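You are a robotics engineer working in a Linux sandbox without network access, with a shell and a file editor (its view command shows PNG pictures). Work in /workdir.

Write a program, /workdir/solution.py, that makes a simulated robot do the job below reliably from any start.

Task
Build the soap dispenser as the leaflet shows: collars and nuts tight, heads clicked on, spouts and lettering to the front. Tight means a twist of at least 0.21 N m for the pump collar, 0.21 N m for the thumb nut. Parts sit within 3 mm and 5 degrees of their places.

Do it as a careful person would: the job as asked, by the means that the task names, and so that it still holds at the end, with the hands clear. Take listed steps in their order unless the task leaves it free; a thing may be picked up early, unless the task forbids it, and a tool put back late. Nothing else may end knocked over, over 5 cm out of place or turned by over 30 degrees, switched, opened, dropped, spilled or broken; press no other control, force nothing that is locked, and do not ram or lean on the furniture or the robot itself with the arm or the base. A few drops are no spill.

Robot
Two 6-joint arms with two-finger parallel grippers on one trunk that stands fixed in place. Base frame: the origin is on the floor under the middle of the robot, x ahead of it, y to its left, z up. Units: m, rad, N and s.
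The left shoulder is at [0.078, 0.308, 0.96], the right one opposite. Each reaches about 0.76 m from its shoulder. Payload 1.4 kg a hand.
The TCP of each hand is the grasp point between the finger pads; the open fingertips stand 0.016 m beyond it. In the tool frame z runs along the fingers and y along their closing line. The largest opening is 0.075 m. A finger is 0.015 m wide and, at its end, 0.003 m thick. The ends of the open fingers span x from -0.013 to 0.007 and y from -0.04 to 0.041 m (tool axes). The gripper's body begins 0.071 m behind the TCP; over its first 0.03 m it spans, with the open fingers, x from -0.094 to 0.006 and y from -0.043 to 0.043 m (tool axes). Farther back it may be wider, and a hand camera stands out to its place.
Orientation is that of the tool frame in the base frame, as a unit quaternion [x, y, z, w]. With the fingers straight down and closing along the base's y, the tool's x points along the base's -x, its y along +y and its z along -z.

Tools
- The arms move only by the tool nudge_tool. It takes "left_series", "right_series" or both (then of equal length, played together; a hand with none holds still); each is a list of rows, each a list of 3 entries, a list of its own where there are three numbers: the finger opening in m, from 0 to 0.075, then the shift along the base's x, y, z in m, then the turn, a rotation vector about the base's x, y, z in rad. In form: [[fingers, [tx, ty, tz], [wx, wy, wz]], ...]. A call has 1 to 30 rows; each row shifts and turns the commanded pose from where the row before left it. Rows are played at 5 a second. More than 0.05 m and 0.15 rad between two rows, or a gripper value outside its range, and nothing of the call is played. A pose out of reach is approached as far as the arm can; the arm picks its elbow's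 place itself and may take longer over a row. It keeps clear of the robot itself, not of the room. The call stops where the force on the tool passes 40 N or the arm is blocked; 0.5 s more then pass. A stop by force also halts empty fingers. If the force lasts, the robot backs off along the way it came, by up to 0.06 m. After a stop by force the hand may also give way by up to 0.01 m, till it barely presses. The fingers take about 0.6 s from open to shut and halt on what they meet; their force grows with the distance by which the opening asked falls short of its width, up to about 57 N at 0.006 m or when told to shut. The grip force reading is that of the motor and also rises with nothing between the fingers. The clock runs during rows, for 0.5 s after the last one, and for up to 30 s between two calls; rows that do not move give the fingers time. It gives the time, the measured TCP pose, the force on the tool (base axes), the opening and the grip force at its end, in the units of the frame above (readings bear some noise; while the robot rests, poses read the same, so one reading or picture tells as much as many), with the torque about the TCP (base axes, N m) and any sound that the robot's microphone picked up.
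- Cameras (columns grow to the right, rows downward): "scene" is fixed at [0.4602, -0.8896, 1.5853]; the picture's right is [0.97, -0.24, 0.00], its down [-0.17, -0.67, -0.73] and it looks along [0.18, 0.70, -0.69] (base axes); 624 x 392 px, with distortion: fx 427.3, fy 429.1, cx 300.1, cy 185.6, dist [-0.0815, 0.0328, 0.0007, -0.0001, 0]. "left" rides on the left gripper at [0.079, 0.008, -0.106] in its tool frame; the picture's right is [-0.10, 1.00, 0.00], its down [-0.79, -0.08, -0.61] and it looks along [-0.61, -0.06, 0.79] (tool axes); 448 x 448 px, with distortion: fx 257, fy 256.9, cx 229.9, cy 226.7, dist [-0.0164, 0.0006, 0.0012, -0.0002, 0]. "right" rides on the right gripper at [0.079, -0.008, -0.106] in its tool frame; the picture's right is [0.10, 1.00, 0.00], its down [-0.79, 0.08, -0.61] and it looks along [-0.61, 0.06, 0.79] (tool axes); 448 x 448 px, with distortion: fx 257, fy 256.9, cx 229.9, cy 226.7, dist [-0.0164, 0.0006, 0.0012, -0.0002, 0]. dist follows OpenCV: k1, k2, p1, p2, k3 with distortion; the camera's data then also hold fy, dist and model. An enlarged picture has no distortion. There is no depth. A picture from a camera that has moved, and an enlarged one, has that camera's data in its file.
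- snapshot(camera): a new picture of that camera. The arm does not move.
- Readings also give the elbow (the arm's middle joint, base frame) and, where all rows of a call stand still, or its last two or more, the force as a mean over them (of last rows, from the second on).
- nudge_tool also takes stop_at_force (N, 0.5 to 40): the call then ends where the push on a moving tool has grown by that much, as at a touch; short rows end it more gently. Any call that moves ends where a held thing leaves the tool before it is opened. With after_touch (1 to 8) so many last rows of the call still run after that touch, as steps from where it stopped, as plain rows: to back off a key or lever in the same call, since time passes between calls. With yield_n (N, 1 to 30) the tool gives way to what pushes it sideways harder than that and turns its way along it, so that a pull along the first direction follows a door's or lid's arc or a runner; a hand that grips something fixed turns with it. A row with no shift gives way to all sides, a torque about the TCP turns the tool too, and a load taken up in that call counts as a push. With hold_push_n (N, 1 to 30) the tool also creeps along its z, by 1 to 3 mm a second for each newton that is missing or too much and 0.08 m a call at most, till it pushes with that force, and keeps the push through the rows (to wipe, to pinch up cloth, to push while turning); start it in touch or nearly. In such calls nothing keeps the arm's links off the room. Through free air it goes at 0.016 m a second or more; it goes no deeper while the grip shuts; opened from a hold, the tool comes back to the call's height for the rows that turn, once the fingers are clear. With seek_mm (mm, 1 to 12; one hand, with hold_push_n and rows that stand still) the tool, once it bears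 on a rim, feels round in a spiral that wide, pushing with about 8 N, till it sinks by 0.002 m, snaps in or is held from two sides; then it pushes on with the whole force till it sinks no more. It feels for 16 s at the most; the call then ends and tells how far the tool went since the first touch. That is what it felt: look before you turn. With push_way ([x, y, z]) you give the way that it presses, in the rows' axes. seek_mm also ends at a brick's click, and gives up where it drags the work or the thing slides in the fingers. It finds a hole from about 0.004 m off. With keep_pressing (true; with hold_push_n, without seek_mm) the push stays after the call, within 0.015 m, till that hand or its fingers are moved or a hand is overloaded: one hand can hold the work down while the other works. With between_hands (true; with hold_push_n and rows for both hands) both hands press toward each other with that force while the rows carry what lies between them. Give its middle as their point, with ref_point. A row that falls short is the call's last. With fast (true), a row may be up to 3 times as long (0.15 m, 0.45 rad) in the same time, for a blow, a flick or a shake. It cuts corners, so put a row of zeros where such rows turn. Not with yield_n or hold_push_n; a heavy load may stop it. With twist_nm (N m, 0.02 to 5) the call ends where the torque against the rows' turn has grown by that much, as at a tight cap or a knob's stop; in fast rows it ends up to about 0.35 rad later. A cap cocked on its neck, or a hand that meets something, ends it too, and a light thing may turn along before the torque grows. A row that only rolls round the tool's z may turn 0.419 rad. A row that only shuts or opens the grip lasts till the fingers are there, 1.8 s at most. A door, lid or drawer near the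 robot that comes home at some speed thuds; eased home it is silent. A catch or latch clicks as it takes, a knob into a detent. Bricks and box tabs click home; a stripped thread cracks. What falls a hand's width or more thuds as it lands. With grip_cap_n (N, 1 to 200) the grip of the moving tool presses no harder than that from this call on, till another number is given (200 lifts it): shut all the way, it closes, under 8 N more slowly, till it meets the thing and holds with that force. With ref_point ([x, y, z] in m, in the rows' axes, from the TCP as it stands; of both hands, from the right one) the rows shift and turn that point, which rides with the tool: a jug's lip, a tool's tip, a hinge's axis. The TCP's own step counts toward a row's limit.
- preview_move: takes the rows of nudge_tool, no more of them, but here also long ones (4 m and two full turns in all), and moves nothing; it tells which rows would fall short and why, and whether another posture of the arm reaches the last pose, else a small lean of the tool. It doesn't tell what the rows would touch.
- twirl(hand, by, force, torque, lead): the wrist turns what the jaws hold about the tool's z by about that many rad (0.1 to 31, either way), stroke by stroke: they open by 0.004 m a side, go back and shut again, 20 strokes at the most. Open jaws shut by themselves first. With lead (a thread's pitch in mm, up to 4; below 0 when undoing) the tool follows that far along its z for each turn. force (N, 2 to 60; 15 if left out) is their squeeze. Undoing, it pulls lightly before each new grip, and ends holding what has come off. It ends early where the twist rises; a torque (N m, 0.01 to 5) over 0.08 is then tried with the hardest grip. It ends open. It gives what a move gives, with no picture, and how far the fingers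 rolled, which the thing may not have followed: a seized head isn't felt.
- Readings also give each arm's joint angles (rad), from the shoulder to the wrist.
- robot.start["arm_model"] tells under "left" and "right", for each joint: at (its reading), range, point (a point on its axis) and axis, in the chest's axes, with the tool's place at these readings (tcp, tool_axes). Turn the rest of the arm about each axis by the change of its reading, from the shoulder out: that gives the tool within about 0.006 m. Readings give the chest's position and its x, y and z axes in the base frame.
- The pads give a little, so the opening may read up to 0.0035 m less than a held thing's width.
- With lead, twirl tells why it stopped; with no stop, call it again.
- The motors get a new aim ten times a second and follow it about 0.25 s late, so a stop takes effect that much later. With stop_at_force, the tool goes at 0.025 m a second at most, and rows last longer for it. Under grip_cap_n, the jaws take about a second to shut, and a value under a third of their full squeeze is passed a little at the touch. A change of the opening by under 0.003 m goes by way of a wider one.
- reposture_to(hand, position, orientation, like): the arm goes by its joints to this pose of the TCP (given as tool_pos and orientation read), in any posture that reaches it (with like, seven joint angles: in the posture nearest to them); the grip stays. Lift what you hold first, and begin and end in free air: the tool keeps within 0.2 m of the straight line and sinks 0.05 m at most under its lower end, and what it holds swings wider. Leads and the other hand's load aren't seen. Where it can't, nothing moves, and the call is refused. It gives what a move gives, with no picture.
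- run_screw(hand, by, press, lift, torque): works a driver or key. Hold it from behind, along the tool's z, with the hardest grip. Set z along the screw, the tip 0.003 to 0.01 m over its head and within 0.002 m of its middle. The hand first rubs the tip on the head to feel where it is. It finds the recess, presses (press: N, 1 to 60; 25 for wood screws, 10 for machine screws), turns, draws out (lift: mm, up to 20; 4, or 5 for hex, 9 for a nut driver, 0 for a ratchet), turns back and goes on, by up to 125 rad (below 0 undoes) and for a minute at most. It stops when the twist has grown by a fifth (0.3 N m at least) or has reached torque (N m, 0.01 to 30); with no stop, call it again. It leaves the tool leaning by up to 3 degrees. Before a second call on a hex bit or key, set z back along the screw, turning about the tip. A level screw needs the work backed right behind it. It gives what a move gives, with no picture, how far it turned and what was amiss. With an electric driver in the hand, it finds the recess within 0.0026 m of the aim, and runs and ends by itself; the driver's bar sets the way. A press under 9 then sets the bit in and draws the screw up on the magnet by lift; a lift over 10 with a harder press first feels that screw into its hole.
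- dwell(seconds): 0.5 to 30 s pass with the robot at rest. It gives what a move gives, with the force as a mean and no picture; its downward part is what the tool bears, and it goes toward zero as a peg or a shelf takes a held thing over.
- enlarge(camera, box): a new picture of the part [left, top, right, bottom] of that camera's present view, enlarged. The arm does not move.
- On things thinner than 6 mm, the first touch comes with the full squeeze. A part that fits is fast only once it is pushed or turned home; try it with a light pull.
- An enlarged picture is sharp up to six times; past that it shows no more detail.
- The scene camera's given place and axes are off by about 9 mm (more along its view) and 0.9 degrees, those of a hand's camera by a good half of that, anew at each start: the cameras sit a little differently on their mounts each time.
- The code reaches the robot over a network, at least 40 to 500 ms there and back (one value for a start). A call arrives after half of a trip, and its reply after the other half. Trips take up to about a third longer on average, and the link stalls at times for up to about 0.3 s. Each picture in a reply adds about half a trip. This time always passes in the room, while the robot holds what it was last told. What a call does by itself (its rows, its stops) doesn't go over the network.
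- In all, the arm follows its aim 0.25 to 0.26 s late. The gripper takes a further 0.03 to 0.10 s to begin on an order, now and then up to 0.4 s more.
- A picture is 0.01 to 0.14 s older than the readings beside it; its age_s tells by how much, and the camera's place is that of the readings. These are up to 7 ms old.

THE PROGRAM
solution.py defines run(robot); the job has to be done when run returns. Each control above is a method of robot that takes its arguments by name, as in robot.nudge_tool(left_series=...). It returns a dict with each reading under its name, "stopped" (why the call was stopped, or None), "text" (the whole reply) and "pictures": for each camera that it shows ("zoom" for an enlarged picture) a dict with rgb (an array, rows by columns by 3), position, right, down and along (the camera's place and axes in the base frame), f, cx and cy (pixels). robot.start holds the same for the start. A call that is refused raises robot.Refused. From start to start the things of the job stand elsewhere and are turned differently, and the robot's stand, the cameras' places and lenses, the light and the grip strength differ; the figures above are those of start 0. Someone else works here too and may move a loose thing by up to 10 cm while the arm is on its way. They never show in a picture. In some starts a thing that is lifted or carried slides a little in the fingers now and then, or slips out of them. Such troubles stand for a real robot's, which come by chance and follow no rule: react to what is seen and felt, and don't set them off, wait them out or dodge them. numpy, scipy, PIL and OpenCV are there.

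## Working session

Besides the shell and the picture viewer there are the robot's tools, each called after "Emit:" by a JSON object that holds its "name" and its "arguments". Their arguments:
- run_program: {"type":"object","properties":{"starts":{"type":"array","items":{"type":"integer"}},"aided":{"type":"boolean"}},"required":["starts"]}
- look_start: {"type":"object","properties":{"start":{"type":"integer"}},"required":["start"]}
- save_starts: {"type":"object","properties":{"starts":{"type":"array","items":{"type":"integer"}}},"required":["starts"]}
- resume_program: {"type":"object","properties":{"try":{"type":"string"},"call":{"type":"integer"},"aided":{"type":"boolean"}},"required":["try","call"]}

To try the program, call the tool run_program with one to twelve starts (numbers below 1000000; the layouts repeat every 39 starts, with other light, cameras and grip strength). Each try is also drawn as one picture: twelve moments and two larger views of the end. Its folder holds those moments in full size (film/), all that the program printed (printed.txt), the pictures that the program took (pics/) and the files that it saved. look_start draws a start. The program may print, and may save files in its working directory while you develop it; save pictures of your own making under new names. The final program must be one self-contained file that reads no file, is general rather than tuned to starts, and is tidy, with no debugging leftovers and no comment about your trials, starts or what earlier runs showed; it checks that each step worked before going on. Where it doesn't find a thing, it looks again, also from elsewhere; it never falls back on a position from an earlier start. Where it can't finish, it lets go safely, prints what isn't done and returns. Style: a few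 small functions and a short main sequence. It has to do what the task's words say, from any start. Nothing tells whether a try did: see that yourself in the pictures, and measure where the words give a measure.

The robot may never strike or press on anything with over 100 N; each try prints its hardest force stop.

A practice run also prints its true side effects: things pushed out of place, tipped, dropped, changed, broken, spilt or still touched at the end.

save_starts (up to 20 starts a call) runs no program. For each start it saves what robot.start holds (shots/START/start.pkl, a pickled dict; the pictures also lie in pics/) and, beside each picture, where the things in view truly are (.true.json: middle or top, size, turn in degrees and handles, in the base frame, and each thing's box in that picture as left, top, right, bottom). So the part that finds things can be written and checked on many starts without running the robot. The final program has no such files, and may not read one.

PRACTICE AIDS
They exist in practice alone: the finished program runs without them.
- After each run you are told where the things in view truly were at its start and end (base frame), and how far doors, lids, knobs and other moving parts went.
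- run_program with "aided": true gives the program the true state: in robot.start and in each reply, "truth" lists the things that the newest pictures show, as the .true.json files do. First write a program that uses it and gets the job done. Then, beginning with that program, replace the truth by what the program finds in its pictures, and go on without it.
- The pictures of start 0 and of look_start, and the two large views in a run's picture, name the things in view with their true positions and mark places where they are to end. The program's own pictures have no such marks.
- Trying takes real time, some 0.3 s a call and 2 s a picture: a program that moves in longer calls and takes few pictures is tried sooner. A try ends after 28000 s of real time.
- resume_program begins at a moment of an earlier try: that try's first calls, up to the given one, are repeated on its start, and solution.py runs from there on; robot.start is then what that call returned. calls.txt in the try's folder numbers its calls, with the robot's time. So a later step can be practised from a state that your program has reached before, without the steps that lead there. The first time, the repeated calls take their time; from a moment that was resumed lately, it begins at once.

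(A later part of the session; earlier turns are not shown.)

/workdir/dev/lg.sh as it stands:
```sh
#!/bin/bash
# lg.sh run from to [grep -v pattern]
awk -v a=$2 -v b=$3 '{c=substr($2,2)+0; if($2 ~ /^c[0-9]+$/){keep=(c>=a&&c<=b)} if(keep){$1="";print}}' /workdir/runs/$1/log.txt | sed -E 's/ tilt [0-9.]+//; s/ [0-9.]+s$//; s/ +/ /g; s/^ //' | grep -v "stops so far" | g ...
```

```bash
cd /workdir; cat src/g_plan.py src/h_hand.py
```

```text
# ---------------------------------------------------------------- choosing grips and stopovers

def pitch_of(tools):
    return np.arctan2(-tools[..., Z, X], -tools[..., Z, Z])


def backed_off(tools, distance):
    """Tool poses drawn back and up from what the open fingers are around."""
    out = tools.copy()
    out[..., :3, 3] += distance * unit(UP - tools[..., :3, Z])
    return out


def pose_costs(arm, tools, *also):
    """How awkward tool poses are for an arm that must also reach some others; infinite if it cannot."""
    slack = np.min([arm.slack(poses) for poses in (tools, *also)], 0)
    tilt = ((pitch_of(tools) - 20 * DEG) / (35 * DEG)) ** 2 + (tools[..., Z, Y] / .4) ** 2
    roll = (solve_joints(arm.base, tools)[..., 5] / 1.8) ** 2
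    return np.where(slack > .03, (.12 / (abs(slack) + .03)) ** 2 + tilt + roll, np.inf)


def crowding(tools, opening, bodies):
    """A cost for how near the open hand comes to these bodies; infinite if it touches them."""
    balls, costs = hand_balls(opening), 0
    for part, margin, weight in (balls[:, Z] > -.035, .01, 1), (balls[:, Z] < -.035, .014, 5):
        room = np.array([clearance(balls[part], tools, [body], margin) for body in bodies])
        costs = costs + np.where(room.min(0) > 0, weight * ((1 - room / margin) ** 2).sum(0), np.inf)
    return costs


def grip_costs(cell, thing, grips, poses, rise, ignored=()):
    """The cost of holding a thing in each of these poses (rows) with each arm and grip (columns)."""
    tools, widths, extras, _, spins = map(np.array, zip(*grips))
    tools, bodies = poses[:, None] @ tools, obstacles(cell, thing, *ignored)
    costs = np.stack([pose_costs(arm, tools, shift(rise * UP) @ tools, backed_off(tools, .06)) for arm in cell.arms], 1)
    lowest = (tools[..., Z, :3] @ BODY_BALLS[:, :3].T - BODY_BALLS[:, 3]).min(-1) * MM + tools[..., Z, 3]
    costs += np.where(lowest > TABLE, extras + 12 * (spins > 0) * (rise > LIFT), np.inf)[:, None]
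    costs[:, [arm.held not in (None, thing) for arm in cell.arms]] = np.inf
    for width in np.unique(widths):
        rows, columns = np.nonzero(np.isfinite(costs).any(1) & (widths == width))
        costs[rows, :, columns] += crowding(tools[rows, columns], width + .012, bodies)[:, None]
    return costs.reshape(len(poses), -1)


def open_ground(cell, thing, places, reach):
    """The height of the ground at places, and the room around them, which is none unless it is level within a reach."""
    floors = np.array([cell.floor(places + step) for step in circle(reach, 0, count=8)])
    points = np.concatenate([apply(pose, shape.cloud) for shape, pose in obstacles(cell, thing) if shape is not cell.room])
    local = apply(inv(cell.site()), places) * [1, 1, 0]
    room = np.minimum(KDTree(points[points[:, Z] > TABLE + MAT + .003, :2]).query(places[:, :2])[0],
                      cell.fence.distance(local + .12 * UP).clip(0, .12))
    level = (np.ptp(floors, axis=0) == 0) & (local[:, X] > -.26)
    return TABLE + MAT * (floors[0] >= 0), room * level


def free_places(cell, thing, region=lambda places: True):
    """Poses in which a thing could rest on open, level ground, all ways round, near either arm or both."""
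    long = thing is cell.bar
    places = apply(cell.site(), list(itertools.product(np.arange(-.25 if long else -.2, .12, .02), np.arange(-.3, .98, .02), [0])))
    reach = .04 if long else np.ptp(thing.shape.points, axis=0).max() / 2
    places[:, Z], room = open_ground(cell, thing, places, reach)
    far = np.array([np.linalg.norm((places - arm.base)[:, :2], axis=1) for arm in cell.arms])
    yaws = [turn(Z, heading(cell.site()) * long + yaw) for yaw in np.arange(0, 360, 20) * DEG]
    fit = np.tile((room > reach + .012) & region(places), (len(yaws), 1))
    for (row, yaw), along in itertools.product(zip(fit, yaws), np.array([-.11, -.055, .055, .11] * long)):
        if row.any():
            heights, free = open_ground(cell, thing, places[row] + along * yaw[:3, Y], reach)
            row[row] = (heights == places[row, Z]) & (free > reach + .005)
    chosen = {k for way, count in ((far[0], 3), (far[1], 2), (far.max(0), 3))
              for k in peaks(np.where(fit.any(0), 1 + room - 2 * (way - .38) ** 2, -1), places, .07, count)}
    rests = [rest @ spin for rest in thing.shape.rests for spin in thing.shape.turns[::2 if rest[Z, Z] < .9 else 99]]
    poses = [shift(places[k]) @ yaw @ rest for k in sorted(chosen) for yaw in itertools.compress(yaws, fit[:, k]) for rest in rests]
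    if long:
        mat, nest = nests(cell, thing)[0]
        poses += list(mat.pose() @ nest @ thing.shape.turns)
    return np.reshape(poses, (-1, 4, 4))


def lift_out(cell, thing):
    """How far a thing must rise straight up to come free of what it sits in."""
    if thing.parent is cell.seats[thing].parent:
        return cell.seats[thing].clear + .01
    return .128 if thing.parent and thing in cell.inserts else LIFT


def first_grips(cell, thing, ignored=()):
    """The grips to choose from, and what it costs to begin with each of them in each hand."""
    if thing.parent in cell.arms:
        grips = [Grip(inv(thing.local), thing.parent.width), *thing.shape.grips]
        costs = np.where(np.arange(2 * len(grips)) == cell.arms.index(thing.parent) * len(grips), 0, np.inf)
    else:
        grips = thing.shape.grips
        costs = grip_costs(cell, thing, grips, thing.pose()[None], lift_out(cell, thing), ignored)[0]
    worthy = (costs <= costs.min() + 6).reshape(2, -1).any(0) & (costs.min() < np.inf) | [grip.cost < LAST_RESORT for grip in grips]
    return list(itertools.compress(grips, worthy)), costs[np.tile(worthy, 2)]


def plan_move(cell, thing, goals, rise):
    """The arm and grip for the first move towards one of the goal poses, where it ends, and whether that is the goal."""
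    grips, start = first_grips(cell, thing)
    ends, onward = goals, grip_costs(cell, thing, grips, goals, rise)
    if (start + onward).min() > 6 and len(stops := free_places(cell, thing)):
        ends, resting = np.r_[goals, stops], grip_costs(cell, thing, grips, stops, LIFT)
        for _ in range(3):
            onward = np.r_[onward[:len(goals)], resting + 3 + (resting + onward.min(0)).min(1)[:, None]]
    end, option = np.unravel_index((start + onward).argmin(), onward.shape)
    if not np.isfinite(start[option] + onward[end, option]):
        raise Trouble(f'no grip brings the {thing.name} to its place', thing)
    side, index = divmod(option, len(grips))
    return cell.arms[side], grips[index], ends[end], end < len(goals)


# ---------------------------------------------------------------- picking up and putting down

CLOSE = np.array([.5 * MM, .5 * MM, 1.5 * MM, 1.2 * DEG, 1.2 * DEG, .8 * DEG])
NECK_RIM = .012     # a collar that is off centre lands on the bottle's neck so high over its seat
EMPTY = .0012     # the opening of fingers that have shut on nothing


def see(cell, arm, thing, spread):
    for more in 0, doubt(4, 2, 4, 4):
        thing.loosen(spread + more)
        if cell.look(arm, thing)[0]:
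            return
    raise Lost(thing)


def reach_around(cell, arm, thing, grip):
    """Brings the open fingers around a thing, looking at it on the way."""
    target = lambda distance: backed_off(thing.pose() @ grip.tool, distance)
    above = min(apply(thing.pose(), thing.shape.points)[:, Z].max() - target(0)[Z, 3], .04)
    roomy = lambda extra: clearance(hand_balls(grip.width + extra), target(.004)[None], obstacles(cell, thing)) > .003
    take_turn(cell, arm)
    arm.opening = min(grip.width + next(filter(roomy, (.026, .018)), .012), WIDEST)
    go(cell, arm, target(above + .04))
    see(cell, arm, thing, doubt(3, .2, .2, 3))
    arm.slide(target(above + .015), target(.002))
    see(cell, arm, thing, doubt(1, .2, .2, 1))
    for laxity in 1, 2, 3:
        arm.trim(target(0), PINCH, CLOSE * [2, 2, 1, 2, 2, 2] * grip.play * [laxity, laxity, min(laxity, 2), *[laxity] * 3], tries=3)
    if np.linalg.norm(arm.miss(target(0), PINCH, 0)[0][:3]) > .004 * grip.play:
        thing.shape.grips = [other for other in thing.shape.grips if other is not grip]
        raise Trouble(f'the fingers do not get around the {thing.name}')


def pick(cell, arm, thing, grip):
    rise = lift_out(cell, thing)
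    reach_around(cell, arm, thing, grip)
    off = apply(inv(arm.pose()) @ thing.pose() @ grip.tool, PINCH) - PINCH
    arm.grip(0)
    if not -.005 < arm.width - grip.width < .003:
        raise Lost(thing)
    thing.put(arm, shift(off * [1, 0, 1]) @ inv(grip.tool), IN_HAND, PINCH)
    thing.sway(np.r_[0, 0, 0, grip.spin * thing.local[:3, Z]])
    arm.take(thing)
    arm.slide(shift(rise * UP) @ arm.pose())
    check_hold(cell, arm)


def has_slid(cell, view, arm):
    """Whether a view shows the held thing away from where it is believed to sit in the fingers."""
    thing = arm.held
    cell.hang_screens(view, arm, thing)
    expected, cov = cell.belief.expect(arm.close_up, thing)
    wide = cov + slide_doubt(thing)
    near, far = Fit(view, thing.shape, expected, expected, wide, 2), best_fit(view, thing.shape, expected, wide)
    fit = far if far and far.merit() > 1.2 * near.merit() else near
    off = log6(inv(expected) @ fit.pose)
    return fit.merit() < GOOD_FIT or off @ fit.weight @ np.linalg.solve(np.eye(6) + cov @ fit.weight, off) > 16


def check_hold(cell, arm):
    """Measures how the held thing sits in the fingers, which may have changed; a plate's lean hardly shows from there."""
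    thing = arm.held
    slide = SLIDE * [1, 1, 1, 1, .3 if thing in cell.plates else 1, 1]
    for spread, margin in (.4, .016), (4, .03):
        thing.loosen(spread * slide, PINCH)
        view = arm.photograph(apply(thing.pose(), thing.shape.points), margin)
        if spread < 1 and has_slid(cell, view, arm):
            thing.loosen(4 * slide, PINCH)
        if arm.width > EMPTY and cell.measure(view, arm, thing):
            return
    raise Lost(thing)


def let_go(cell, arm, width, away=.06):
    arm.relax(width + .012)
    arm.held = None
    take_turn(cell, arm)
    arm.slide(backed_off(arm.pose(), away))


def set_down(cell, arm, pose):
    """Stands or lays the held thing on the table."""
    thing = arm.held
    target = lambda height: shift(height * UP) @ pose @ inv(thing.local)
    take_turn(cell, arm)
    go(cell, arm, target(.025))
    try:
        check_hold(cell, arm)
    except Lost:
        if arm.width < EMPTY:
            raise
    arm.slide(target(.004), pace=.15)
    arm.sink(.02, 2)
    thing.put(None, shift(*(thing.pose() - pose)[:2, 3], 0) @ pose, doubt(2, 1, 1, 2))
    let_go(cell, arm, arm.width + .01)
    see(cell, arm, thing, doubt(4, .2, .2, 4))


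def post_observer(cell, arm, seat):
    """Brings the other camera to where it will see the held part enter, across this one's sight; gives all viewers."""
    other, points = cell.other(arm), around_mouth(arm.held, seat, .018)[::2]
    middle, lowered = points.mean(0), shift((seat.entry + .003 - seat.height(arm.held)) * UP)
    screens = [(*body, 0) for body in obstacles(cell, arm.held)] + [(shape, lowered @ pose, .002) for shape, pose in arm.bodies()]
    sight = unit(middle - (lowered @ arm.camera.pose())[:3, 3])

    def drawback(eye):
        hidden = [shape.hides(apply(inv(pose), points), apply(inv(pose), eye), margin) for shape, pose, margin in screens]
        return 16 * np.any(hidden, 0).mean() + 12 * (unit(middle - eye) @ sight) ** 2

    pose = vantage(cell, other, middle, .29, -20 * other.side, 20, .04, drawback)
    if pose is None:
        return [arm]
    go(cell, other, pose)
    return [other, arm]


def around_mouth(thing, seat, reach):
    """Points of a part that is about to go into its seat, within reach of the rim."""
    points = apply(seat.pose() @ shift((seat.entry + .003) * UP), thing.shape.cloud)
    return points[abs(points[:, Z] - seat.pose()[Z, 3] - seat.mouth) < reach]


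def watch_seat(cell, viewers, thing, seat, wide=False):
    """Measures a part and the things around its seat, in one picture for each viewer; gives those seen."""
    points = around_mouth(thing, seat, .09)
    near = [other for other in cell.known(thing, *cell.mats) if other.parent not in (None, *cell.mats)
            and other.shape.distance(apply(inv(other.pose()), points)).min() < .03]
    things = list(dict.fromkeys([cell.bracket] * wide + [seat.parent, *near, thing]))
    points = np.concatenate([points, *(apply(each.pose(), each.shape.points) for each in (cell.bracket, thing) * wide)])
    cell.bracket.loosen(doubt(.5, .05, .05, .2))
    spots = [points]
    if thing is cell.bar and not wide:
        spots = [apply(seat.pose(), [(0, y * MM, z) for z in (-.02, .035)]) for y in POSTS]
    return {each for arm in viewers for spot in spots
            for each in itertools.compress(things, cell.look(arm, *things, at=spot, margin=.025))}


def keep_watch(cell, viewers, seat, wide=False):
    """Watches the seat of the last viewer's part, and makes sure of the part or the bracket if one is not seen."""
    thing = viewers[-1].held
    seen = watch_seat(cell, viewers, thing, seat, wide)
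    if thing not in seen:
        check_hold(cell, viewers[-1])
    if not seen - {thing} or wide and cell.bracket not in seen:
        see(cell, viewers[0], cell.bracket, doubt(2, .1, .1, 1))


def over_seat(thing, seat, height, aside=(0, 0)):
    """The tool pose that holds a part so high over its seat."""
    return seat.pose() @ shift(*aside, height) @ inv(thing.local)


def around(radius):
    """Where to try a seat: twice at its middle, then around that."""
    return np.r_[np.zeros((2, 3)), circle(radius, 0, count=4)][:, :2]


def beside(thing, seat):
    """How far a part is off its seat's axis at the rim."""
    return np.linalg.norm(apply(inv(seat.pose()) @ thing.pose(), (seat.mouth - seat.height(thing)) * UP)[:2])


def line_up(cell, viewers, seat, rim, hover, aside=(0, 0), end=0):
    """Steers the held part by sight, hovering over the height of a rim, until sinking would bring it past that."""
    arm, thing = viewers[-1], viewers[-1].held
    allowed = CLOSE * ([1, 1, 1.5, .5, .5, .3] if thing is cell.bar else [1, 1, 1.5, 1, 1, 1])
    arm.slide(over_seat(thing, seat, rim + 2 * hover, aside), pace=.2)
    for count in range(6):
        keep_watch(cell, [arm] if count % 3 and thing is not cell.bar else viewers, seat)
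        if seat.height(thing) < rim - .003 and beside(thing, seat) < .002:
            return
        if seat.height(thing) < rim + .4 * hover:
            arm.slide(over_seat(thing, seat, rim + 2 * hover, aside), pace=.2)
        target, tip = over_seat(thing, seat, rim, aside), apply(thing.local, end + (seat.mouth - rim) * UP)
        if arm.trim(target, tip, allowed * (1 + count / (10 if thing is cell.bar else 5)), hover):
            return
        if count > 1 and np.linalg.norm(arm.miss(target, tip, hover)[0][:2]) > .005:
            raise Trouble(f'the {thing.name} cannot be lined up with its seat')


def after_contact(cell, viewers, seat):
    """Measures how high the held part is over its seat, allowing that a touch has shifted it or the bracket."""
    thing = viewers[-1].held
    cell.bracket.loosen(doubt(1.2, .05, .05, .4))
    thing.loosen(SLIDE * [.5, 1, .5, 1, .5, 1], PINCH)
    keep_watch(cell, viewers, seat)
    if beside(thing, seat) > .005:
        raise Trouble(f'the {thing.name} has come down beside its seat')
    return seat.height(thing)


def slip_in(cell, viewers, seat):
    """Sinks the held part past the rim of its seat; if it comes down on the rim, that tells its height."""
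    arm, thing, depth = viewers[-1], viewers[-1].held, min(.005, .55 * (seat.entry - seat.rest))
    if arm.sink(seat.height(thing) - seat.entry + depth, 4) or after_contact(cell, viewers, seat) < seat.entry - depth / 2:
        return True
    if not seat.lead and abs(lift := seat.entry - seat.height(thing)) < .0016:
        on_rim = inv(seat.parent.pose()) @ thing.pose() @ shift(lift * UP)
        cell.belief.learn(seat.parent, thing, on_rim, np.diag(np.arange(6) == Z) / (.4 * MM) ** 2)
    return False


def slip_on(cell, viewers, seat):
    """Sinks the bar over both studs; while one end stays on top of its stud, it is lined up again with the other left on."""
    arm, bar, ends = viewers[-1], cell.bar, np.outer(POSTS, [0, MM, 0])
    lifts = lambda: apply(inv(seat.pose()) @ bar.pose(), ends)[:, Z] - seat.entry
    for swing in 0, 0, .3, -.3, None:
        sunk = arm.sink(max(lifts().max(), 0) + .005, 2)
        if not sunk:
            after_contact(cell, viewers, seat)
        if sunk or lifts().max() < -.003:
            arm.slide(over_seat(bar, seat, .004), pace=.12)
            after_contact(cell, viewers, seat)
        if swing is None or lifts().max() < -.007 or lifts().min() > -.002:
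            return lifts().max() < -.007
        end = ends[lifts().argmax()]
        on, up = shift(seat.entry * UP - end), shift(seat.entry * UP + end)
        lean = on @ turn(Z, swing * DEG) @ inv(on) @ up @ turn(X, .003 / end[Y]) @ inv(up)
        line_up(cell, viewers, seat._replace(local=seat.local @ lean), seat.entry, .0015, end=end)


def dip_in(cell, viewers, seat):
    """Feels the tip of an insert's tube into the bottle's neck."""
    arm, thing = viewers[-1], viewers[-1].held
    for aside in around(4 * MM):
        arm.slide(over_seat(thing, seat, seat.clear + .01, aside), pace=.2)
        keep_watch(cell, viewers, seat)
        arm.trim(over_seat(thing, seat, seat.clear, aside), thing.local[:3, 3], 3 * CLOSE, .008)
        if arm.sink(max(seat.height(thing) - seat.clear, 0) + .007, 2):
            return
        thing.loosen(SLIDE, PINCH)
    raise Trouble(f'the {thing.name} does not go into its bottle')


def snap_on(cell, viewers, seat):
    arm = viewers[-1]
    arm.snapped = False
    arm.sink(seat.height(arm.held), 3)
    if not arm.snapped and seat.height(arm.held) > .006 and after_contact(cell, viewers, seat) > .0065:
        return False
    for force in np.arange(5, 17, 1.5):
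        if not arm.snapped:
            arm.press(force)
    return arm.snapped or after_contact(cell, viewers, seat) < .0015


def enter(cell, arm, seat):
    """Lines the held part up and eases it into its seat, trying around that place if it meets the rim."""
    thing = arm.held
    ease_in = snap_on if thing in cell.heads else slip_on if thing is cell.bar else slip_in
    take_turn(cell, arm)
    go(cell, arm, over_seat(thing, seat, seat.clear + .018))
    check_hold(cell, arm)
    viewers = post_observer(cell, arm, seat)
    keep_watch(cell, viewers, seat, wide=True)
    if thing in cell.inserts:
        dip_in(cell, viewers, seat)
    elif seat.clear > seat.entry:
        arm.trim(over_seat(thing, seat, seat.clear + .008), thing.local[:3, 3], 3 * CLOSE)
    for aside in around(1.3 * MM):
        line_up(cell, viewers, seat, seat.entry, .004, aside)
        if ease_in(cell, viewers, seat):
            return viewers
    raise Trouble(f'the {thing.name} does not go into its seat')


def push_home(cell, viewers, seat):
    """Sinks the held part as far into its seat as it slides, and lets go of it there."""
    arm, thing = viewers[-1], viewers[-1].held
    for force in 2, 4, 6, 8:
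        if force > 2 and thing in cell.collars and seat.height(thing) > NECK_RIM - .001:
            line_up(cell, viewers, seat, NECK_RIM, .0022)
        if seat.height(thing) > seat.rest + .004 and not seat.lead:
            arm.slide(over_seat(thing, seat, seat.rest), pace=.12)
        arm.sink(seat.height(thing) - seat.rest + .005, force)
        if after_contact(cell, viewers, seat) < seat.rest + .002:
            break
    left = seat.height(thing) - seat.rest
    if left > .002 and (seat.lead or thing is cell.bar or left > seat.entry - .004):
        raise Trouble(f'the {thing.name} sticks {left / MM:.0f} mm above its seat')
    thing.put(seat.parent, seat.local @ shift(seat.height(thing) * bool(seat.rest) * UP), doubt(.5, .8, .6, 1) * max(left / .002, 1))
    let_go(cell, arm, arm.width + .002)
    if thing not in watch_seat(cell, [arm], thing, seat):
        see(cell, arm, thing, doubt(.5, 1.5, 3, 1))


def bring(cell, thing, goals, rise):
    """Gets a thing in a grip that suits one of the goal poses, by way of stopovers; gives the arm and that goal."""
    for _ in range(5):
        arm, grip, end, final = plan_move(cell, thing, goals, rise)
        if not arm.held:
            pick(cell, arm, thing, grip)
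        if final:
            return arm, end
        set_down(cell, arm, end)
    raise Trouble(f'cannot bring the {thing.name} to its place')
```

```bash
cd /workdir; cat src/i_screw.py src/f_move.py
```

```text
# ---------------------------------------------------------------- threads and catches

LIGHT_GRIP = 10     # N; it slips before a thread can suffer
TIGHT = .4          # N m beyond the joints' friction


def stroke_poses(cell, arm, thing, pitch):
    """The tool poses, clockwise about a round part's axis, through which a hand can turn it."""
    grip = thing.shape.grips[0]
    point = apply(thing.pose() @ grip.tool, PINCH)
    yaws = np.arctan2(*(point - arm.base)[1::-1]) + np.arange(100, -101, -10) * DEG
    tools = np.array([hand_at(point, yaw, pitch) @ shift(-PINCH) for yaw in yaws])
    free = (arm.slack(tools) > .1) & (clearance(hand_balls(grip.width + .014), tools, obstacles(cell, thing)) > -.003)
    return tools[11 - np.cumprod(free[10::-1]).sum():10 + np.cumprod(free[10:]).sum()]


def stroke(arm, tools, drop, press, pace):
    """Turns what the fingers hold through these poses, pressing on it as it drops."""
    tools = np.array([shift(-depth * UP) for depth in np.linspace(0, drop, len(tools))]) @ tools
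    arm.follow(solve_joints(arm.base, tools[1:]), pace, lead=arm.pushing(-press * UP), fast=pace > 1)


def take_hold(arm, thing, force):
    arm.grip(0, force)
    if not -.004 < arm.width - thing.shape.grips[0].width < .002:
        raise Trouble(f'the fingers have missed the {thing.name}')


def gauge(cell, arm, thing, seat, height, spread=.7):
    """Measures how high a part sits on its thread, given about how high it should."""
    for more in 1, 4:
        thing.put(seat.parent, seat.local @ shift(height * UP), doubt(.15 * more, spread * more, .3 * more ** 2))
        cell.bracket.loosen(doubt(1, .05, .05, .3) * more)
        if {thing} < watch_seat(cell, [arm], thing, seat):
            return seat.height(thing)
    raise Lost(thing)


def swing_back(cell, arm, thing, pitch, share, height):
    """Lets go of a part, turns the hand back to a share of its stroke and gauges the part; gives the stroke from there."""
    seat = cell.seats[thing]
    arm.relax(thing.shape.grips[0].width + .014)
    thing.local = seat.local @ shift(height * UP)
    tools, before = stroke_poses(cell, arm, thing, pitch), centre(thing)
    if len(tools) < 4:
        raise Trouble(f'the hand has no room to turn the {thing.name}')
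    now, goal = np.argmin([np.linalg.norm(gap(arm.pose(), tool)[3:]) for tool in tools]), int(share * len(tools))
    arm.sweep(tools[np.linspace(now, goal, abs(goal - now) + 1, dtype=int)], pace=2.2, fast=True)
    gauge(cell, arm, thing, seat, height)
    tools = shift(centre(thing) - before) @ tools[goal:]
    arm.trim(tools[0], PINCH, CLOSE * [5, 5, 1.6, 3, 3, 5], tries=3)
    return tools


def tighten(arm, thing, friction):
    """Turns a part on in small steps with the hardest grip; tells whether that took the twist of a tight one."""
    take_hold(arm, thing, 200)
    step = shift(centre(thing)) @ turn(Z, -3 * DEG) @ shift(-centre(thing))
    for count in range(18):
        arm.send([solve_joints(arm.base, step @ arm.command)] * 2)
        if arm.twist > friction + TIGHT or (count > 4 and arm.twist < friction + .08):
            break
    return arm.twist > friction + TIGHT


def screw_down(cell, thing, seat):
    """Runs a part down its thread stroke by stroke and tightens it."""
    arm, pitch = max(itertools.product(cell.arms, np.array([15, 22, 30, 38]) * DEG),
                     key=lambda way: len(stroke_poses(cell, way[0], thing, way[1])) - 15 * way[1])
    tools, width = stroke_poses(cell, arm, thing, pitch), thing.shape.grips[0].width
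    if len(tools) < 4:
        raise Trouble(f'no hand can turn the {thing.name}')
    reach_around(cell, arm, thing, Grip(inv(thing.pose()) @ tools[0], width))
    drop, heights, twists, tight = seat.lead * (len(tools) - 1) / 36, [], [.1], False
    for _ in range(int(seat.height(thing) / drop * 1.5) + 12):
        heights.append(max(seat.height(thing), 0))
        tools, left = tools[:max(int(heights[-1] / seat.lead * 36) + 4, 6)], max(heights[-1] - drop, 0)
        take_hold(arm, thing, LIGHT_GRIP)
        stroke(arm, tools, heights[-1] - left, 1.5, 1.5)
        twists.append(arm.twist)
        if left < .5 * MM or (len(heights) > 4 and heights[-5] - heights[-1] < drop):
            swing_back(cell, arm, thing, pitch, .4, left)
            if tight := tighten(arm, thing, np.clip(np.median(twists), .08, .25)):
                break
        tools = swing_back(cell, arm, thing, pitch, 0, left)
    arm.relax(width + .014)
    height = gauge(cell, arm, thing, seat, seat.height(thing))
    arm.slide(backed_off(arm.pose(), .06))
    if not tight or height > .0018:
        raise Trouble(f'the {thing.name} is not tight, {height / MM:.0f} mm above its seat')


# ---------------------------------------------------------------- moving without touching

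def obstacles(cell, *but):
    fixed = [(cell.trunk, np.eye(4))]
    if cell.mats[1].local is not None:
        fixed.append((cell.room, cell.site()))
    if cell.bracket in cell.missing:
        fixed.append((cell.keep_out, shift(*cell.missing[cell.bracket][:2], TABLE)))
    return fixed + bodies_of(cell.known(*but))


def bodies_of(things):
    return [(thing.shape, thing.pose()) for thing in things]


def surroundings(cell, arm):
    return obstacles(cell, arm.held) + cell.other(arm).bodies(45)


def clearance(balls, poses, bodies, far=.05):
    """For each pose, the least distance from spheres in its frame to these bodies."""
    centres = balls[:, :3] @ poses[:, :3, :3].swapaxes(1, 2) + poses[:, None, :3, 3]
    radii, room = np.tile(balls[:, 3], (len(poses), 1)), np.full(centres.shape[:2], far)
    for shape, pose in bodies:
        local = apply(inv(pose), centres)
        near = (abs(local - shape.middle()) < np.ptp(shape.points, axis=0) / 2 + far + radii[..., None]).all(2)
        room[near] = np.minimum(room[near], shape.distance(local[near]) - radii[near])
    return room.min(1)


def as_balls(points):
    return np.c_[points, np.zeros(len(points))]


def laden_balls(arm):
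    load = [as_balls(apply(arm.held.local, arm.held.shape.cloud))] if arm.held else []
    return np.concatenate([hand_balls(arm.width), hand_balls(max(arm.width, arm.opening)), *load])


def raised(arm, T, height):
    """A pose within reach that is like T, but at least so high."""
    outward = unit((T[:3, 3] - arm.base) * [1, 1, 0])
    lift = UP * max(height - T[Z, 3], 0)
    options = np.array([nudged(T, np.r_[lift - .06 * k * outward * DEG * 6, np.cross(outward, UP) * k * 3 * DEG])
                        for k in range(16)])
    return options[np.minimum(arm.slack(options), .03).argmax()]


def room_along(arm, corners, bodies):
    """The tool poses on a way through some corners, and the room that each body and the wall leave in them."""
    joints = [arm.joints(), *map(within_limits, solve_joints(arm.base, np.array(corners)))]
    joints = np.concatenate([np.linspace(a, b, int(abs(b - a).max() / .03) + 2) for a, b in zip(joints, joints[1:])])
    poses, balls = np.array([joint_frames(arm.base, q)[-1] for q in joints]), laden_balls(arm)
    return poses, np.array([clearance(balls, poses, [body]) for body in bodies] + [arm.wall_room(joints) + .01])


def rate_way(arm, corners, bodies):
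    """The length of a way through tool poses, and a cost for flying close or low."""
    (poses, room), balls = room_along(arm, corners, bodies), laden_balls(arm)
    steps = np.diff(poses[:, :3, 3], axis=0)
    along = np.r_[0, np.cumsum(np.linalg.norm(steps, axis=1))]
    wanted = np.minimum(np.minimum(room[:, :1] - .002 + .2 * along, room[:, -1:] - .002 + .2 * (along[-1] - along)), .028)
    lack = np.maximum(wanted - room, 0) * np.where(room < .006, 2, 1 - np.clip(room, 0, .03) / .04)
    low = (poses[1:, Z, :3] @ balls[:, :3].T - balls[:, 3]).min(1) + poses[1:, Z, 3] < TABLE + .135
    return along[-1], 60 * lack.max(1).sum() + 3 * max(np.linalg.norm(steps[low, :2], axis=1).sum() - .05, 0)


def strikes(cell, arm, corners):
    room = room_along(arm, corners, obstacles(cell, arm.held)[1:] + cell.other(arm).bodies(10))[1]
    return (room.min(1) < np.minimum(room[:, [0, -1]].min(1), 0) - .002).any()


def ways_to(cell, arm, target):
    """Ways in order of simplicity, each with the risk at which the search may end after it."""
    yield [target], .02
    for height in np.arange(.85, 1.11, .05):
        start, end = (raised(arm, T, height) for T in (arm.pose(), target))
        yield [start, end, target], .05 + .5 * (height - .85)
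    for count in range(60):
        height = cell.dice.uniform(.9, 1.1)
        vias = [nudged(raised(arm, T, height), cell.dice.normal(0, doubt(40, 0, 8, 12))) for T in (arm.pose(), target)]
        vias = [vias[0], home(arm), vias[1]] if count % 3 == 0 else vias
        if (arm.slack(np.array(vias)) > 0).all():
            yield [*vias, target], .5 + count / 40


def go(cell, arm, target, steady=True):
    """Takes the hand to a pose by a short way that keeps clear of everything."""
    bodies, ways = surroundings(cell, arm), []
    for corners, bearable in ways_to(cell, arm, target):
        length, risk = rate_way(arm, corners, bodies)
        ways.append((length + risk, risk, corners))
        if min(ways, key=lambda way: way[0])[1] < bearable:
            break
    for _, _, corners in sorted(ways, key=lambda way: way[0]):
        if not strikes(cell, arm, corners):
            return arm.sweep(corners, steady, hold=3 * steady)
    raise Trouble(f'the {arm.name} hand has no free way')


def home(arm):
    return hand_at([.27, .36 if arm.side > 0 else -.44, 1.07], 0, 25 * DEG)


def take_turn(cell, arm):
    """Sends the other arm home before this one works."""
    other = cell.other(arm)
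    if np.linalg.norm(gap(other.pose(), home(other))[:3]) > .06:
        go(cell, other, home(other), steady=False)


def vantage(cell, arm, point, distance, yaw=0., pitch=15., room=.035, drawback=lambda eye: 0):
    """A free pose from which the camera sees a point well, near the given yaw off the arm's line and pitch."""
    line = np.arctan2(*(point - arm.base)[1::-1])
    options = np.array(list(itertools.product(range(-90, 91, 15), range(-16, 57, 8), (8, 16, 24), (-24, 0, 24), (1, 1.15, 1.3, 1.6))))
    poses = np.array([hand_at([0, 0, 0], line + a * DEG, b * DEG) for a, b in options[:, :2]])
    sight = unit(np.c_[np.tan(options[:, 2:4] * DEG) * [-1, 1], np.ones(len(options))]) * options[:, 4:] * distance
    poses[:, :3, 3] = point - np.einsum('nij,nj->ni', poses[:, :3, :3], sight + arm.mount[:3, 3])
    slack, balls, bodies = arm.slack(poses), laden_balls(arm), surroundings(cell, arm)
    costs = (((options - [yaw, pitch, 18, 0, 1]) / [30, 15, 10, 17, .25]) ** 2).sum(1) + (.14 / np.maximum(slack, .06)) ** 2
    order = np.argsort(costs)
    free = (k for batch in np.array_split(order[slack[order] > .06], 20)
            for k in batch[clearance(balls, poses[batch], bodies, room + .001) > room])
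    least, best = np.inf, None
    for k in itertools.takewhile(lambda k: costs[k] < least, free):
        cost = costs[k] + drawback(apply(poses[k], arm.mount[:3, 3]))
        if cost < least:
            least, best = cost, poses[k]
    return best


def view_from(cell, arm, point, distance, yaw=0., pitch=15., room=.035):
    take_turn(cell, arm)
    pose = vantage(cell, arm, np.asarray(point), distance, yaw, pitch, room)
    if pose is not None:
        go(cell, arm, pose)
    return pose is not None


# ---------------------------------------------------------------- finding things

def centre(thing):
    return apply(thing.pose(), thing.shape.middle())


def within(point, radius):
    return lambda places: np.linalg.norm((places - point)[:, :2], axis=1) < radius


def on_table(cell):
    def region(places):
        x, y, _ = apply(inv(cell.site()), places).T
        return (x > -.29) & (x < np.where(y > .42, .22, .07)) & (y > -.4) & (y < WALL)
    return region


def search_near(cell, arm, thing, place, radius=.03, **options):
    """Searches for a thing around a place, from near by and enlarged, and learns from what is seen."""
    size = np.linalg.norm(np.ptp(thing.shape.points, axis=0))
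    for yaw, pitch in (0, 10), (40, 10), (-40, -12):
        if view_from(cell, arm, place, .17 + radius + .55 * size, yaw, pitch, .05):
            view = arm.photograph(place[None], radius + .55 * size)
            fit = cell.discover(view, arm, thing, within(place, radius + size / 4), nests=nests(cell, thing), **options)
            if fit:
                cell.belief.learn(arm.camera, thing, fit.pose, fit.weight, fit.pull)
                return True
    thing.forget()
    return False


def comb(cell, things, lookouts, region, distance=.4, **options):
    """Looks at places (arm, point, yaw) one after another until all these things are found."""
    for arm, point, yaw in lookouts:
        if things and view_from(cell, arm, point, distance, yaw, 10):
            view = arm.photograph()
            glimpsed = [thing for thing in things if cell.discover(view, arm, thing, region, **options)]
            found = [thing for thing in glimpsed if search_near(cell, arm, thing, centre(thing), **options)]
            things = [thing for thing in things if thing not in found]
    if things:
        raise Trouble('cannot find the ' + ', '.join(thing.name for thing in things))


def calibrate(cell, arm, mat):
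    """Finds how the camera sits, finds the arm's mat, and learns the joints' errors from several views of it."""
    for opening in .02, .04, .03, .012:
        arm.grip(opening)
        if cell.measure_fingers(arm) and opening > .02:
            break
    arm.opening = WIDEST
    lookouts = [(arm, [x, y * arm.side, TABLE], 0) for y in (.3, .45, .15) for x in (.43, .55, .33)]
    comb(cell, [mat], lookouts, lambda places: places[:, Y] * arm.side > 0, .46, sector=20 * DEG)
    for yaw, pitch, distance in (0, 30, .4), (-60, 15, .38), (-30, -5, .36), (60, 15, .38), (30, 35, .36):
        if view_from(cell, arm, centre(mat) * [1, 1, 0] + UP * TABLE, distance, yaw, pitch, .05):
            cell.look(arm, mat)


def nests(cell, thing):
    """Where a part may sit in the kit's holders or, once it was lost, in its seat: (parent, pose in it)."""
    (left, right), found = cell.mats, []
    if thing in cell.plates:
        found = [(left, shift(.075, y, 0)) for y in (.09, 0, -.09)]
    if thing in cell.inserts:
        found = [(right, shift(0, y, .0035)) for y in (.062, 0, -.062)]
    if thing is cell.bar:
        found = [(left, shift(0, 0, .008))]
    if thing in cell.missing and (seat := cell.seats.get(thing)) and seat.parent.placed():
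        found += [(seat.parent, seat.local @ shift(0, 0, z)) for z in np.arange(0, min(seat.entry, .016), .002)]
    return found


def take_stock(cell, arm, mat, things):
    """Finds the small parts on a mat; gives those that are not there."""
    middle = centre(mat) * [1, 1, 0] + UP * TABLE
    for yaw, ahead in (0, .02), (0, .12), (-35, .06), (35, .06):
        if things and view_from(cell, arm, middle + [ahead, 0, ahead / 2], .3, yaw):
            view = arm.photograph(apply(mat.pose(), mat.shape.points), .02)
            cell.measure(view, arm, mat)
            for thing in list(things):
                region = lambda places: (cell.floor(places) == cell.mats.index(mat)) & (not nests(cell, thing))
                fit = cell.discover(view, arm, thing, region, nests=nests(cell, thing))
                if fit:
                    cell.belief.learn(arm.camera, thing, fit.pose, fit.weight, fit.pull)
                    things.remove(thing)
    return things


def table_lookouts(cell, point):
    """Places from which to search the table, those near a point first."""
    places = apply(cell.site(), [(x, y, 0) for x in (-.17, .03) for y in (-.2, .05, .3, .55, .8)])
    places = sorted(places, key=lambda place: np.linalg.norm(place - point))
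    return [(cell.arms[int(place[Y] < -.05)], place, yaw) for yaw in (0, 45, -45) for place in places]


def survey(cell):
    for arm in cell.arms:
        arm.sweep([home(arm)])
    calibrate(cell, cell.right, cell.mats[1])
    cell.left.wall = apply(cell.site(), [-.1, WALL, 0])[Y]
    calibrate(cell, cell.left, cell.mats[0])
    cell.mats[0].shape = left_mat_shape()
    missing = take_stock(cell, cell.right, cell.mats[1], cell.inserts + cell.collars + cell.nuts + cell.heads)
    between_mats = (centre(cell.mats[0]) + centre(cell.mats[1])) / 2 * [1, 1, 0] + UP * TABLE
    lookouts = [(cell.right, between_mats, 0), *table_lookouts(cell, between_mats)]
    comb(cell, [cell.bracket], lookouts, on_table(cell), .42)
    for arm in cell.right, cell.left:
        if view_from(cell, arm, centre(cell.bracket), .36, 0, 20):
            cell.look(arm, cell.bracket)
    missing += take_stock(cell, cell.left, cell.mats[0], cell.plates + [cell.bar])
    comb(cell, cell.refills + missing, table_lookouts(cell, centre(cell.mats[0]) + [.1, 0, 0]), on_table(cell), .4)
```

```bash
cd /workdir; cat dev/l.sh; dev/l.sh 039_start29 205 275 xxx | cut -c1-220 | head -120
```

```text
#!/bin/bash
# l.sh run from to [more excluded] : short log
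/workdir/dev/lg.sh $1 $2 $3 "${4:-fit }|settle|withdraw|trim 0" 140 | sed -E "s/ sd \[[^]]*\]//; s/ T \[.*//; s/ true .*//"
c205 sink 8.8 2 False 9 moved (-1.11 -0.74 -3.67 | 0.51 -0.03 -0.58) F [-4.3, 5.8, 6.2]
c206 fit r bracket OK sc 0.41 tint 1.00 n 428 sur 0.6 moved (-0.03 0.07 0.03 | -0.03 -0.08 -0.12)
c206 fit r orange plate BAD none moved (0.00 0.00 0.00 | 0.00 0.00 0.00)
c207 fit l bracket OK sc 0.51 tint 1.00 n 625 sur 3.8 moved (-1.01 -0.67 -0.57 | 0.04 0.11 -0.10)
c207 fit l orange plate OK sc 0.39 tint 0.91 n 139 sur 0.0 moved (-0.01 0.00 -0.02 | 0.00 -0.01 0.00)
c207 SEAT orange plate True (0.9 -0.5 1.2 | 0.8 -0.2 -0.3)
c207 let_go left
c209 grip 56.9 -> 57.0 0N
c212 fit l bracket OK sc 0.48 tint 1.00 n 852 sur 4.8 moved (1.26 -0.72 0.83 | -0.26 -0.19 -0.03)
c212 fit l orange plate OK sc 0.57 tint 1.00 n 228 sur 4.4 moved (-0.05 0.55 -0.73 | -0.18 -0.61 -0.33)
c212 SEAT orange plate True (-0.1 0.5 -0.7 | -0.2 -0.6 -0.3)
c212 CHECKPOINT orange plate
c212 plan purple plate left w44 z24 yaw 1 pitch 39 slack 0.75 -> yaw -4 pitch 38 slack 0.96 final
c212 pick left purple plate
c214 fit l purple plate OK sc 0.40 tint 1.00 n 336 sur 4.7 moved (1.62 -0.60 0.25 | -0.73 -3.15 -0.76)
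c216 fit l purple plate OK sc 0.34 tint 0.92 n 338 sur 1.4 moved (0.32 0.05 0.01 | 0.04 0.63 -0.38)
c217 trim 1 (-1.58 1.36 -3.58 | 0.38 0.91 -0.18) -> (-0.23 0.86 -0.71 | 0.15 0.68 -0.17)
c218 grip 0.0 -> 43.2 57N
c220 fit l purple plate OK sc 0.45 tint 1.00 n 370 sur 3.2 moved (-0.43 0.23 0.00 | -0.23 2.77 -0.77)
c220 enter left
c222 SLID purple plate
c222 fit l purple plate OK sc 0.47 tint 0.83 n 329 sur 3.3 moved (0.24 -0.11 8.58 | -0.05 -3.25 -0.03)
c222 post_observer left
c224 fit r bracket OK sc 0.32 tint 0.63 n 847 sur 3.9 moved (0.39 1.46 -0.38 | 0.19 0.10 0.23)
c224 fit r orange plate OK sc 0.59 tint 0.88 n 36 sur 0.2 moved (0.09 0.02 -0.13 | 0.02 0.14 0.05)
c224 fit r purple plate BAD sc 0.30 tint 1.00 n 38 sur 3.4 moved (0.00 0.00 0.00 | 0.00 0.00 0.00)
c225 fit l bracket OK sc 0.37 tint 0.99 n 1058 sur 4.2 moved (1.13 -2.69 1.27 | -0.27 -0.35 -0.15)
c225 fit l orange plate OK sc 0.47 tint 1.00 n 94 sur 0.8 moved (0.18 0.11 -0.11 | 0.10 0.05 0.08)
c225 fit l purple plate OK sc 0.27 tint 0.61 n 105 sur 2.2 moved (0.69 -0.06 -0.33 | -0.04 0.36 -0.01)
c225 SEAT purple plate True (-1.2 1.3 36.4 | 0.0 -2.4 -0.2)
c227 fit r bracket OK sc 0.41 tint 1.00 n 765 sur 4.2 moved (-0.01 -0.17 0.18 | 0.04 0.16 -0.03)
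c227 fit r orange plate OK sc 0.59 tint 1.00 n 123 sur 1.3 moved (-0.04 0.00 -0.02 | -0.02 0.12 0.02)
c227 fit r purple plate BAD sc 0.08 tint 1.00 n 112 sur 0.4 moved (0.00 0.00 0.00 | 0.00 0.00 0.00)
c228 fit l bracket OK sc 0.45 tint 0.77 n 781 sur 4.9 moved (0.04 1.27 0.19 | 0.10 0.00 0.13)
c228 fit l orange plate OK sc 0.45 tint 1.00 n 72 sur 0.7 moved (0.12 0.08 0.03 | -0.01 -0.05 -0.23)
c228 fit l purple plate BAD sc 0.12 tint 0.89 n 266 sur 0.2 moved (0.00 0.00 0.00 | 0.00 0.00 0.00)
c228 SEAT purple plate False (-0.5 -1.6 19.6 | -0.3 0.0 -0.1)
c229 SLID purple plate
c229 fit l purple plate OK sc 0.59 tint 0.17 n 287 sur 7.2 moved (2.71 -0.01 13.74 | 0.12 3.36 0.24)
c235 trim 6 (3.47 -5.10 -18.39 | -2.40 -5.45 -0.10) -> (-6.64 2.46 -16.39 | -0.72 1.33 -0.64)
c236 fit l bracket OK sc 0.37 tint 0.75 n 754 sur 11.0 moved (-0.96 0.12 -1.18 | 0.03 0.34 0.02)
c236 fit l orange plate OK sc 0.38 tint 1.00 n 70 sur 4.5 moved (0.47 0.33 0.01 | -0.03 -0.03 -0.30)
c236 fit l purple plate BAD sc 0.07 tint 0.17 n 216 sur 0.1 moved (0.00 0.00 0.00 | 0.00 0.00 0.00)
c236 SEAT purple plate False (12.5 -8.2 33.4 | -1.2 -3.6 0.5)
c237 SLID purple plate
c237 fit l purple plate OK sc 0.55 tint 0.28 n 277 sur 5.7 moved (4.71 0.15 -5.28 | 0.46 2.24 0.77)
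c243 trim 6 (-12.77 3.88 -13.30 | -0.95 -0.24 -1.32) -> (-6.94 2.71 -14.40 | -1.17 0.72 -0.99)
c244 fit l bracket OK sc 0.36 tint 0.73 n 794 sur 14.4 moved (0.10 -1.55 1.32 | -0.10 -0.09 0.08)
c244 fit l orange plate OK sc 0.34 tint 1.00 n 65 sur 0.2 moved (0.09 0.05 0.03 | -0.01 -0.01 -0.06)
c244 fit l purple plate OK sc 0.50 tint 0.44 n 216 sur 7.5 moved (1.32 0.02 -0.33 | 0.15 0.18 0.20)
c244 SEAT purple plate True (12.9 -6.2 28.6 | -0.5 -2.0 0.9)
c250 trim 6 (-8.35 1.45 -13.45 | -1.32 0.44 -0.95) -> (-7.63 2.18 -12.16 | -0.79 1.27 -0.95)
c250 TROUBLE in enter the purple plate cannot be lined up with its seat
c250 FAILED purple plate : the purple plate cannot be lined up with its seat
c250 recover
c255 grip 49.9 -> 49.7 0N
c256 check_bracket
c259 fit r bracket OK sc 0.36 tint 0.98 n 1060 sur 1.4 moved (-0.29 0.14 1.17 | 0.26 -0.26 -0.06)
c259 FAILED purple plate : no grip brings the purple plate to its place
c259 recover
c263 grip 61.7 -> 61.8 0N
c264 check_bracket
c266 fit r bracket OK sc 0.36 tint 0.98 n 1052 sur 0.1 moved (0.23 -0.63 0.09 | 0.04 0.00 -0.01)
c266 FAILED purple plate : no grip brings the purple plate to its place
c266 recover
c270 grip 73.8 -> 73.7 0N
c271 check_bracket
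c273 fit r bracket OK sc 0.36 tint 0.98 n 1053 sur 0.7 moved (-0.07 0.08 -0.34 | -0.00 0.01 -0.04)
c273 FAILED purple plate : no grip brings the purple plate to its place
c273 recover
```

```bash
cd /workdir; cat dev/show.py | head -30; ls runs/039_start29 | head -30; ls runs/039_start29/pics | sed -n 95,135p | tr '\n' ' '; sed -n 218,232p runs/039_start29/calls.txt | cut -c1-200
```

```text
# show.py cols run call call ... [run call ...] : raw pictures (upright), v<call> for overlays
exec(open('/workdir/dev/lib.py').read())
ims=[]
for a in sys.argv[2:]:
    if '_' in a: run=a; continue
    im=cv2.imread(f'/workdir/runs/{run}/v{int(a[1:]):04d}.jpg') if a[0]=='v' else np.clip(255*(pic(run,int(a))['rgb'][::-1,::-1,::-1]/255)**.75,0,255).astype(np.uint8)
    im=im.copy(); cv2.putText(im,run[4:]+' '+a,(3,12),0,.4,(0,255,255),1); ims.append(im)
sheet(ims,int(sys.argv[1]))
calls.txt
cp_0079.pkl
cp_0140.pkl
cp_0212.pkl
cp_0308.pkl
film
film.png
fits.pkl
log.txt
moves.pkl
pics
printed.txt
solution.py
v0008.jpg
v0010.jpg
v0012.jpg
v0014.jpg
v0016.jpg
v0018.jpg
v0020.jpg
v0027.jpg
v0029.jpg
v0031.jpg
v0033.jpg
v0035.jpg
v0037.jpg
v0039.jpg
v0042.jpg
v0044.jpg
v0046.jpg
134_zoom.json 134_zoom.png 144_zoom.json 144_zoom.png 147_zoom.json 147_zoom.png 149_zoom.json 149_zoom.png 157_zoom.json 157_zoom.png 159_zoom.json 159_zoom.png 162_zoom.json 162_zoom.png 170_zoom.json 170_zoom.png 172_zoom.json 172_zoom.png 174_zoom.json 174_zoom.png 181_zoom.json 181_zoom.png 183_zoom.json 183_zoom.png 185_zoom.json 185_zoom.png 186_zoom.json 186_zoom.png 188_zoom.json 188_zoom.png 189_zoom.json 189_zoom.png 197_zoom.json 197_zoom.png 199_zoom.json 199_zoom.png 210_zoom.json 210_zoom.png 211_zoom.json 211_zoom.png 213_zoom.json 218 360.1 s nudge_tool
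219 361.8 s nudge_tool
220 361.9 s enlarge
221 369.0 s nudge_tool
222 369.1 s enlarge
223 374.4 s nudge_tool
224 374.5 s enlarge
225 374.9 s enlarge
226 377.1 s nudge_tool
227 377.2 s enlarge
228 377.7 s enlarge
229 378.0 s enlarge
230 379.5 s nudge_tool
231 380.7 s nudge_tool
232 381.9 s nudge_tool
```

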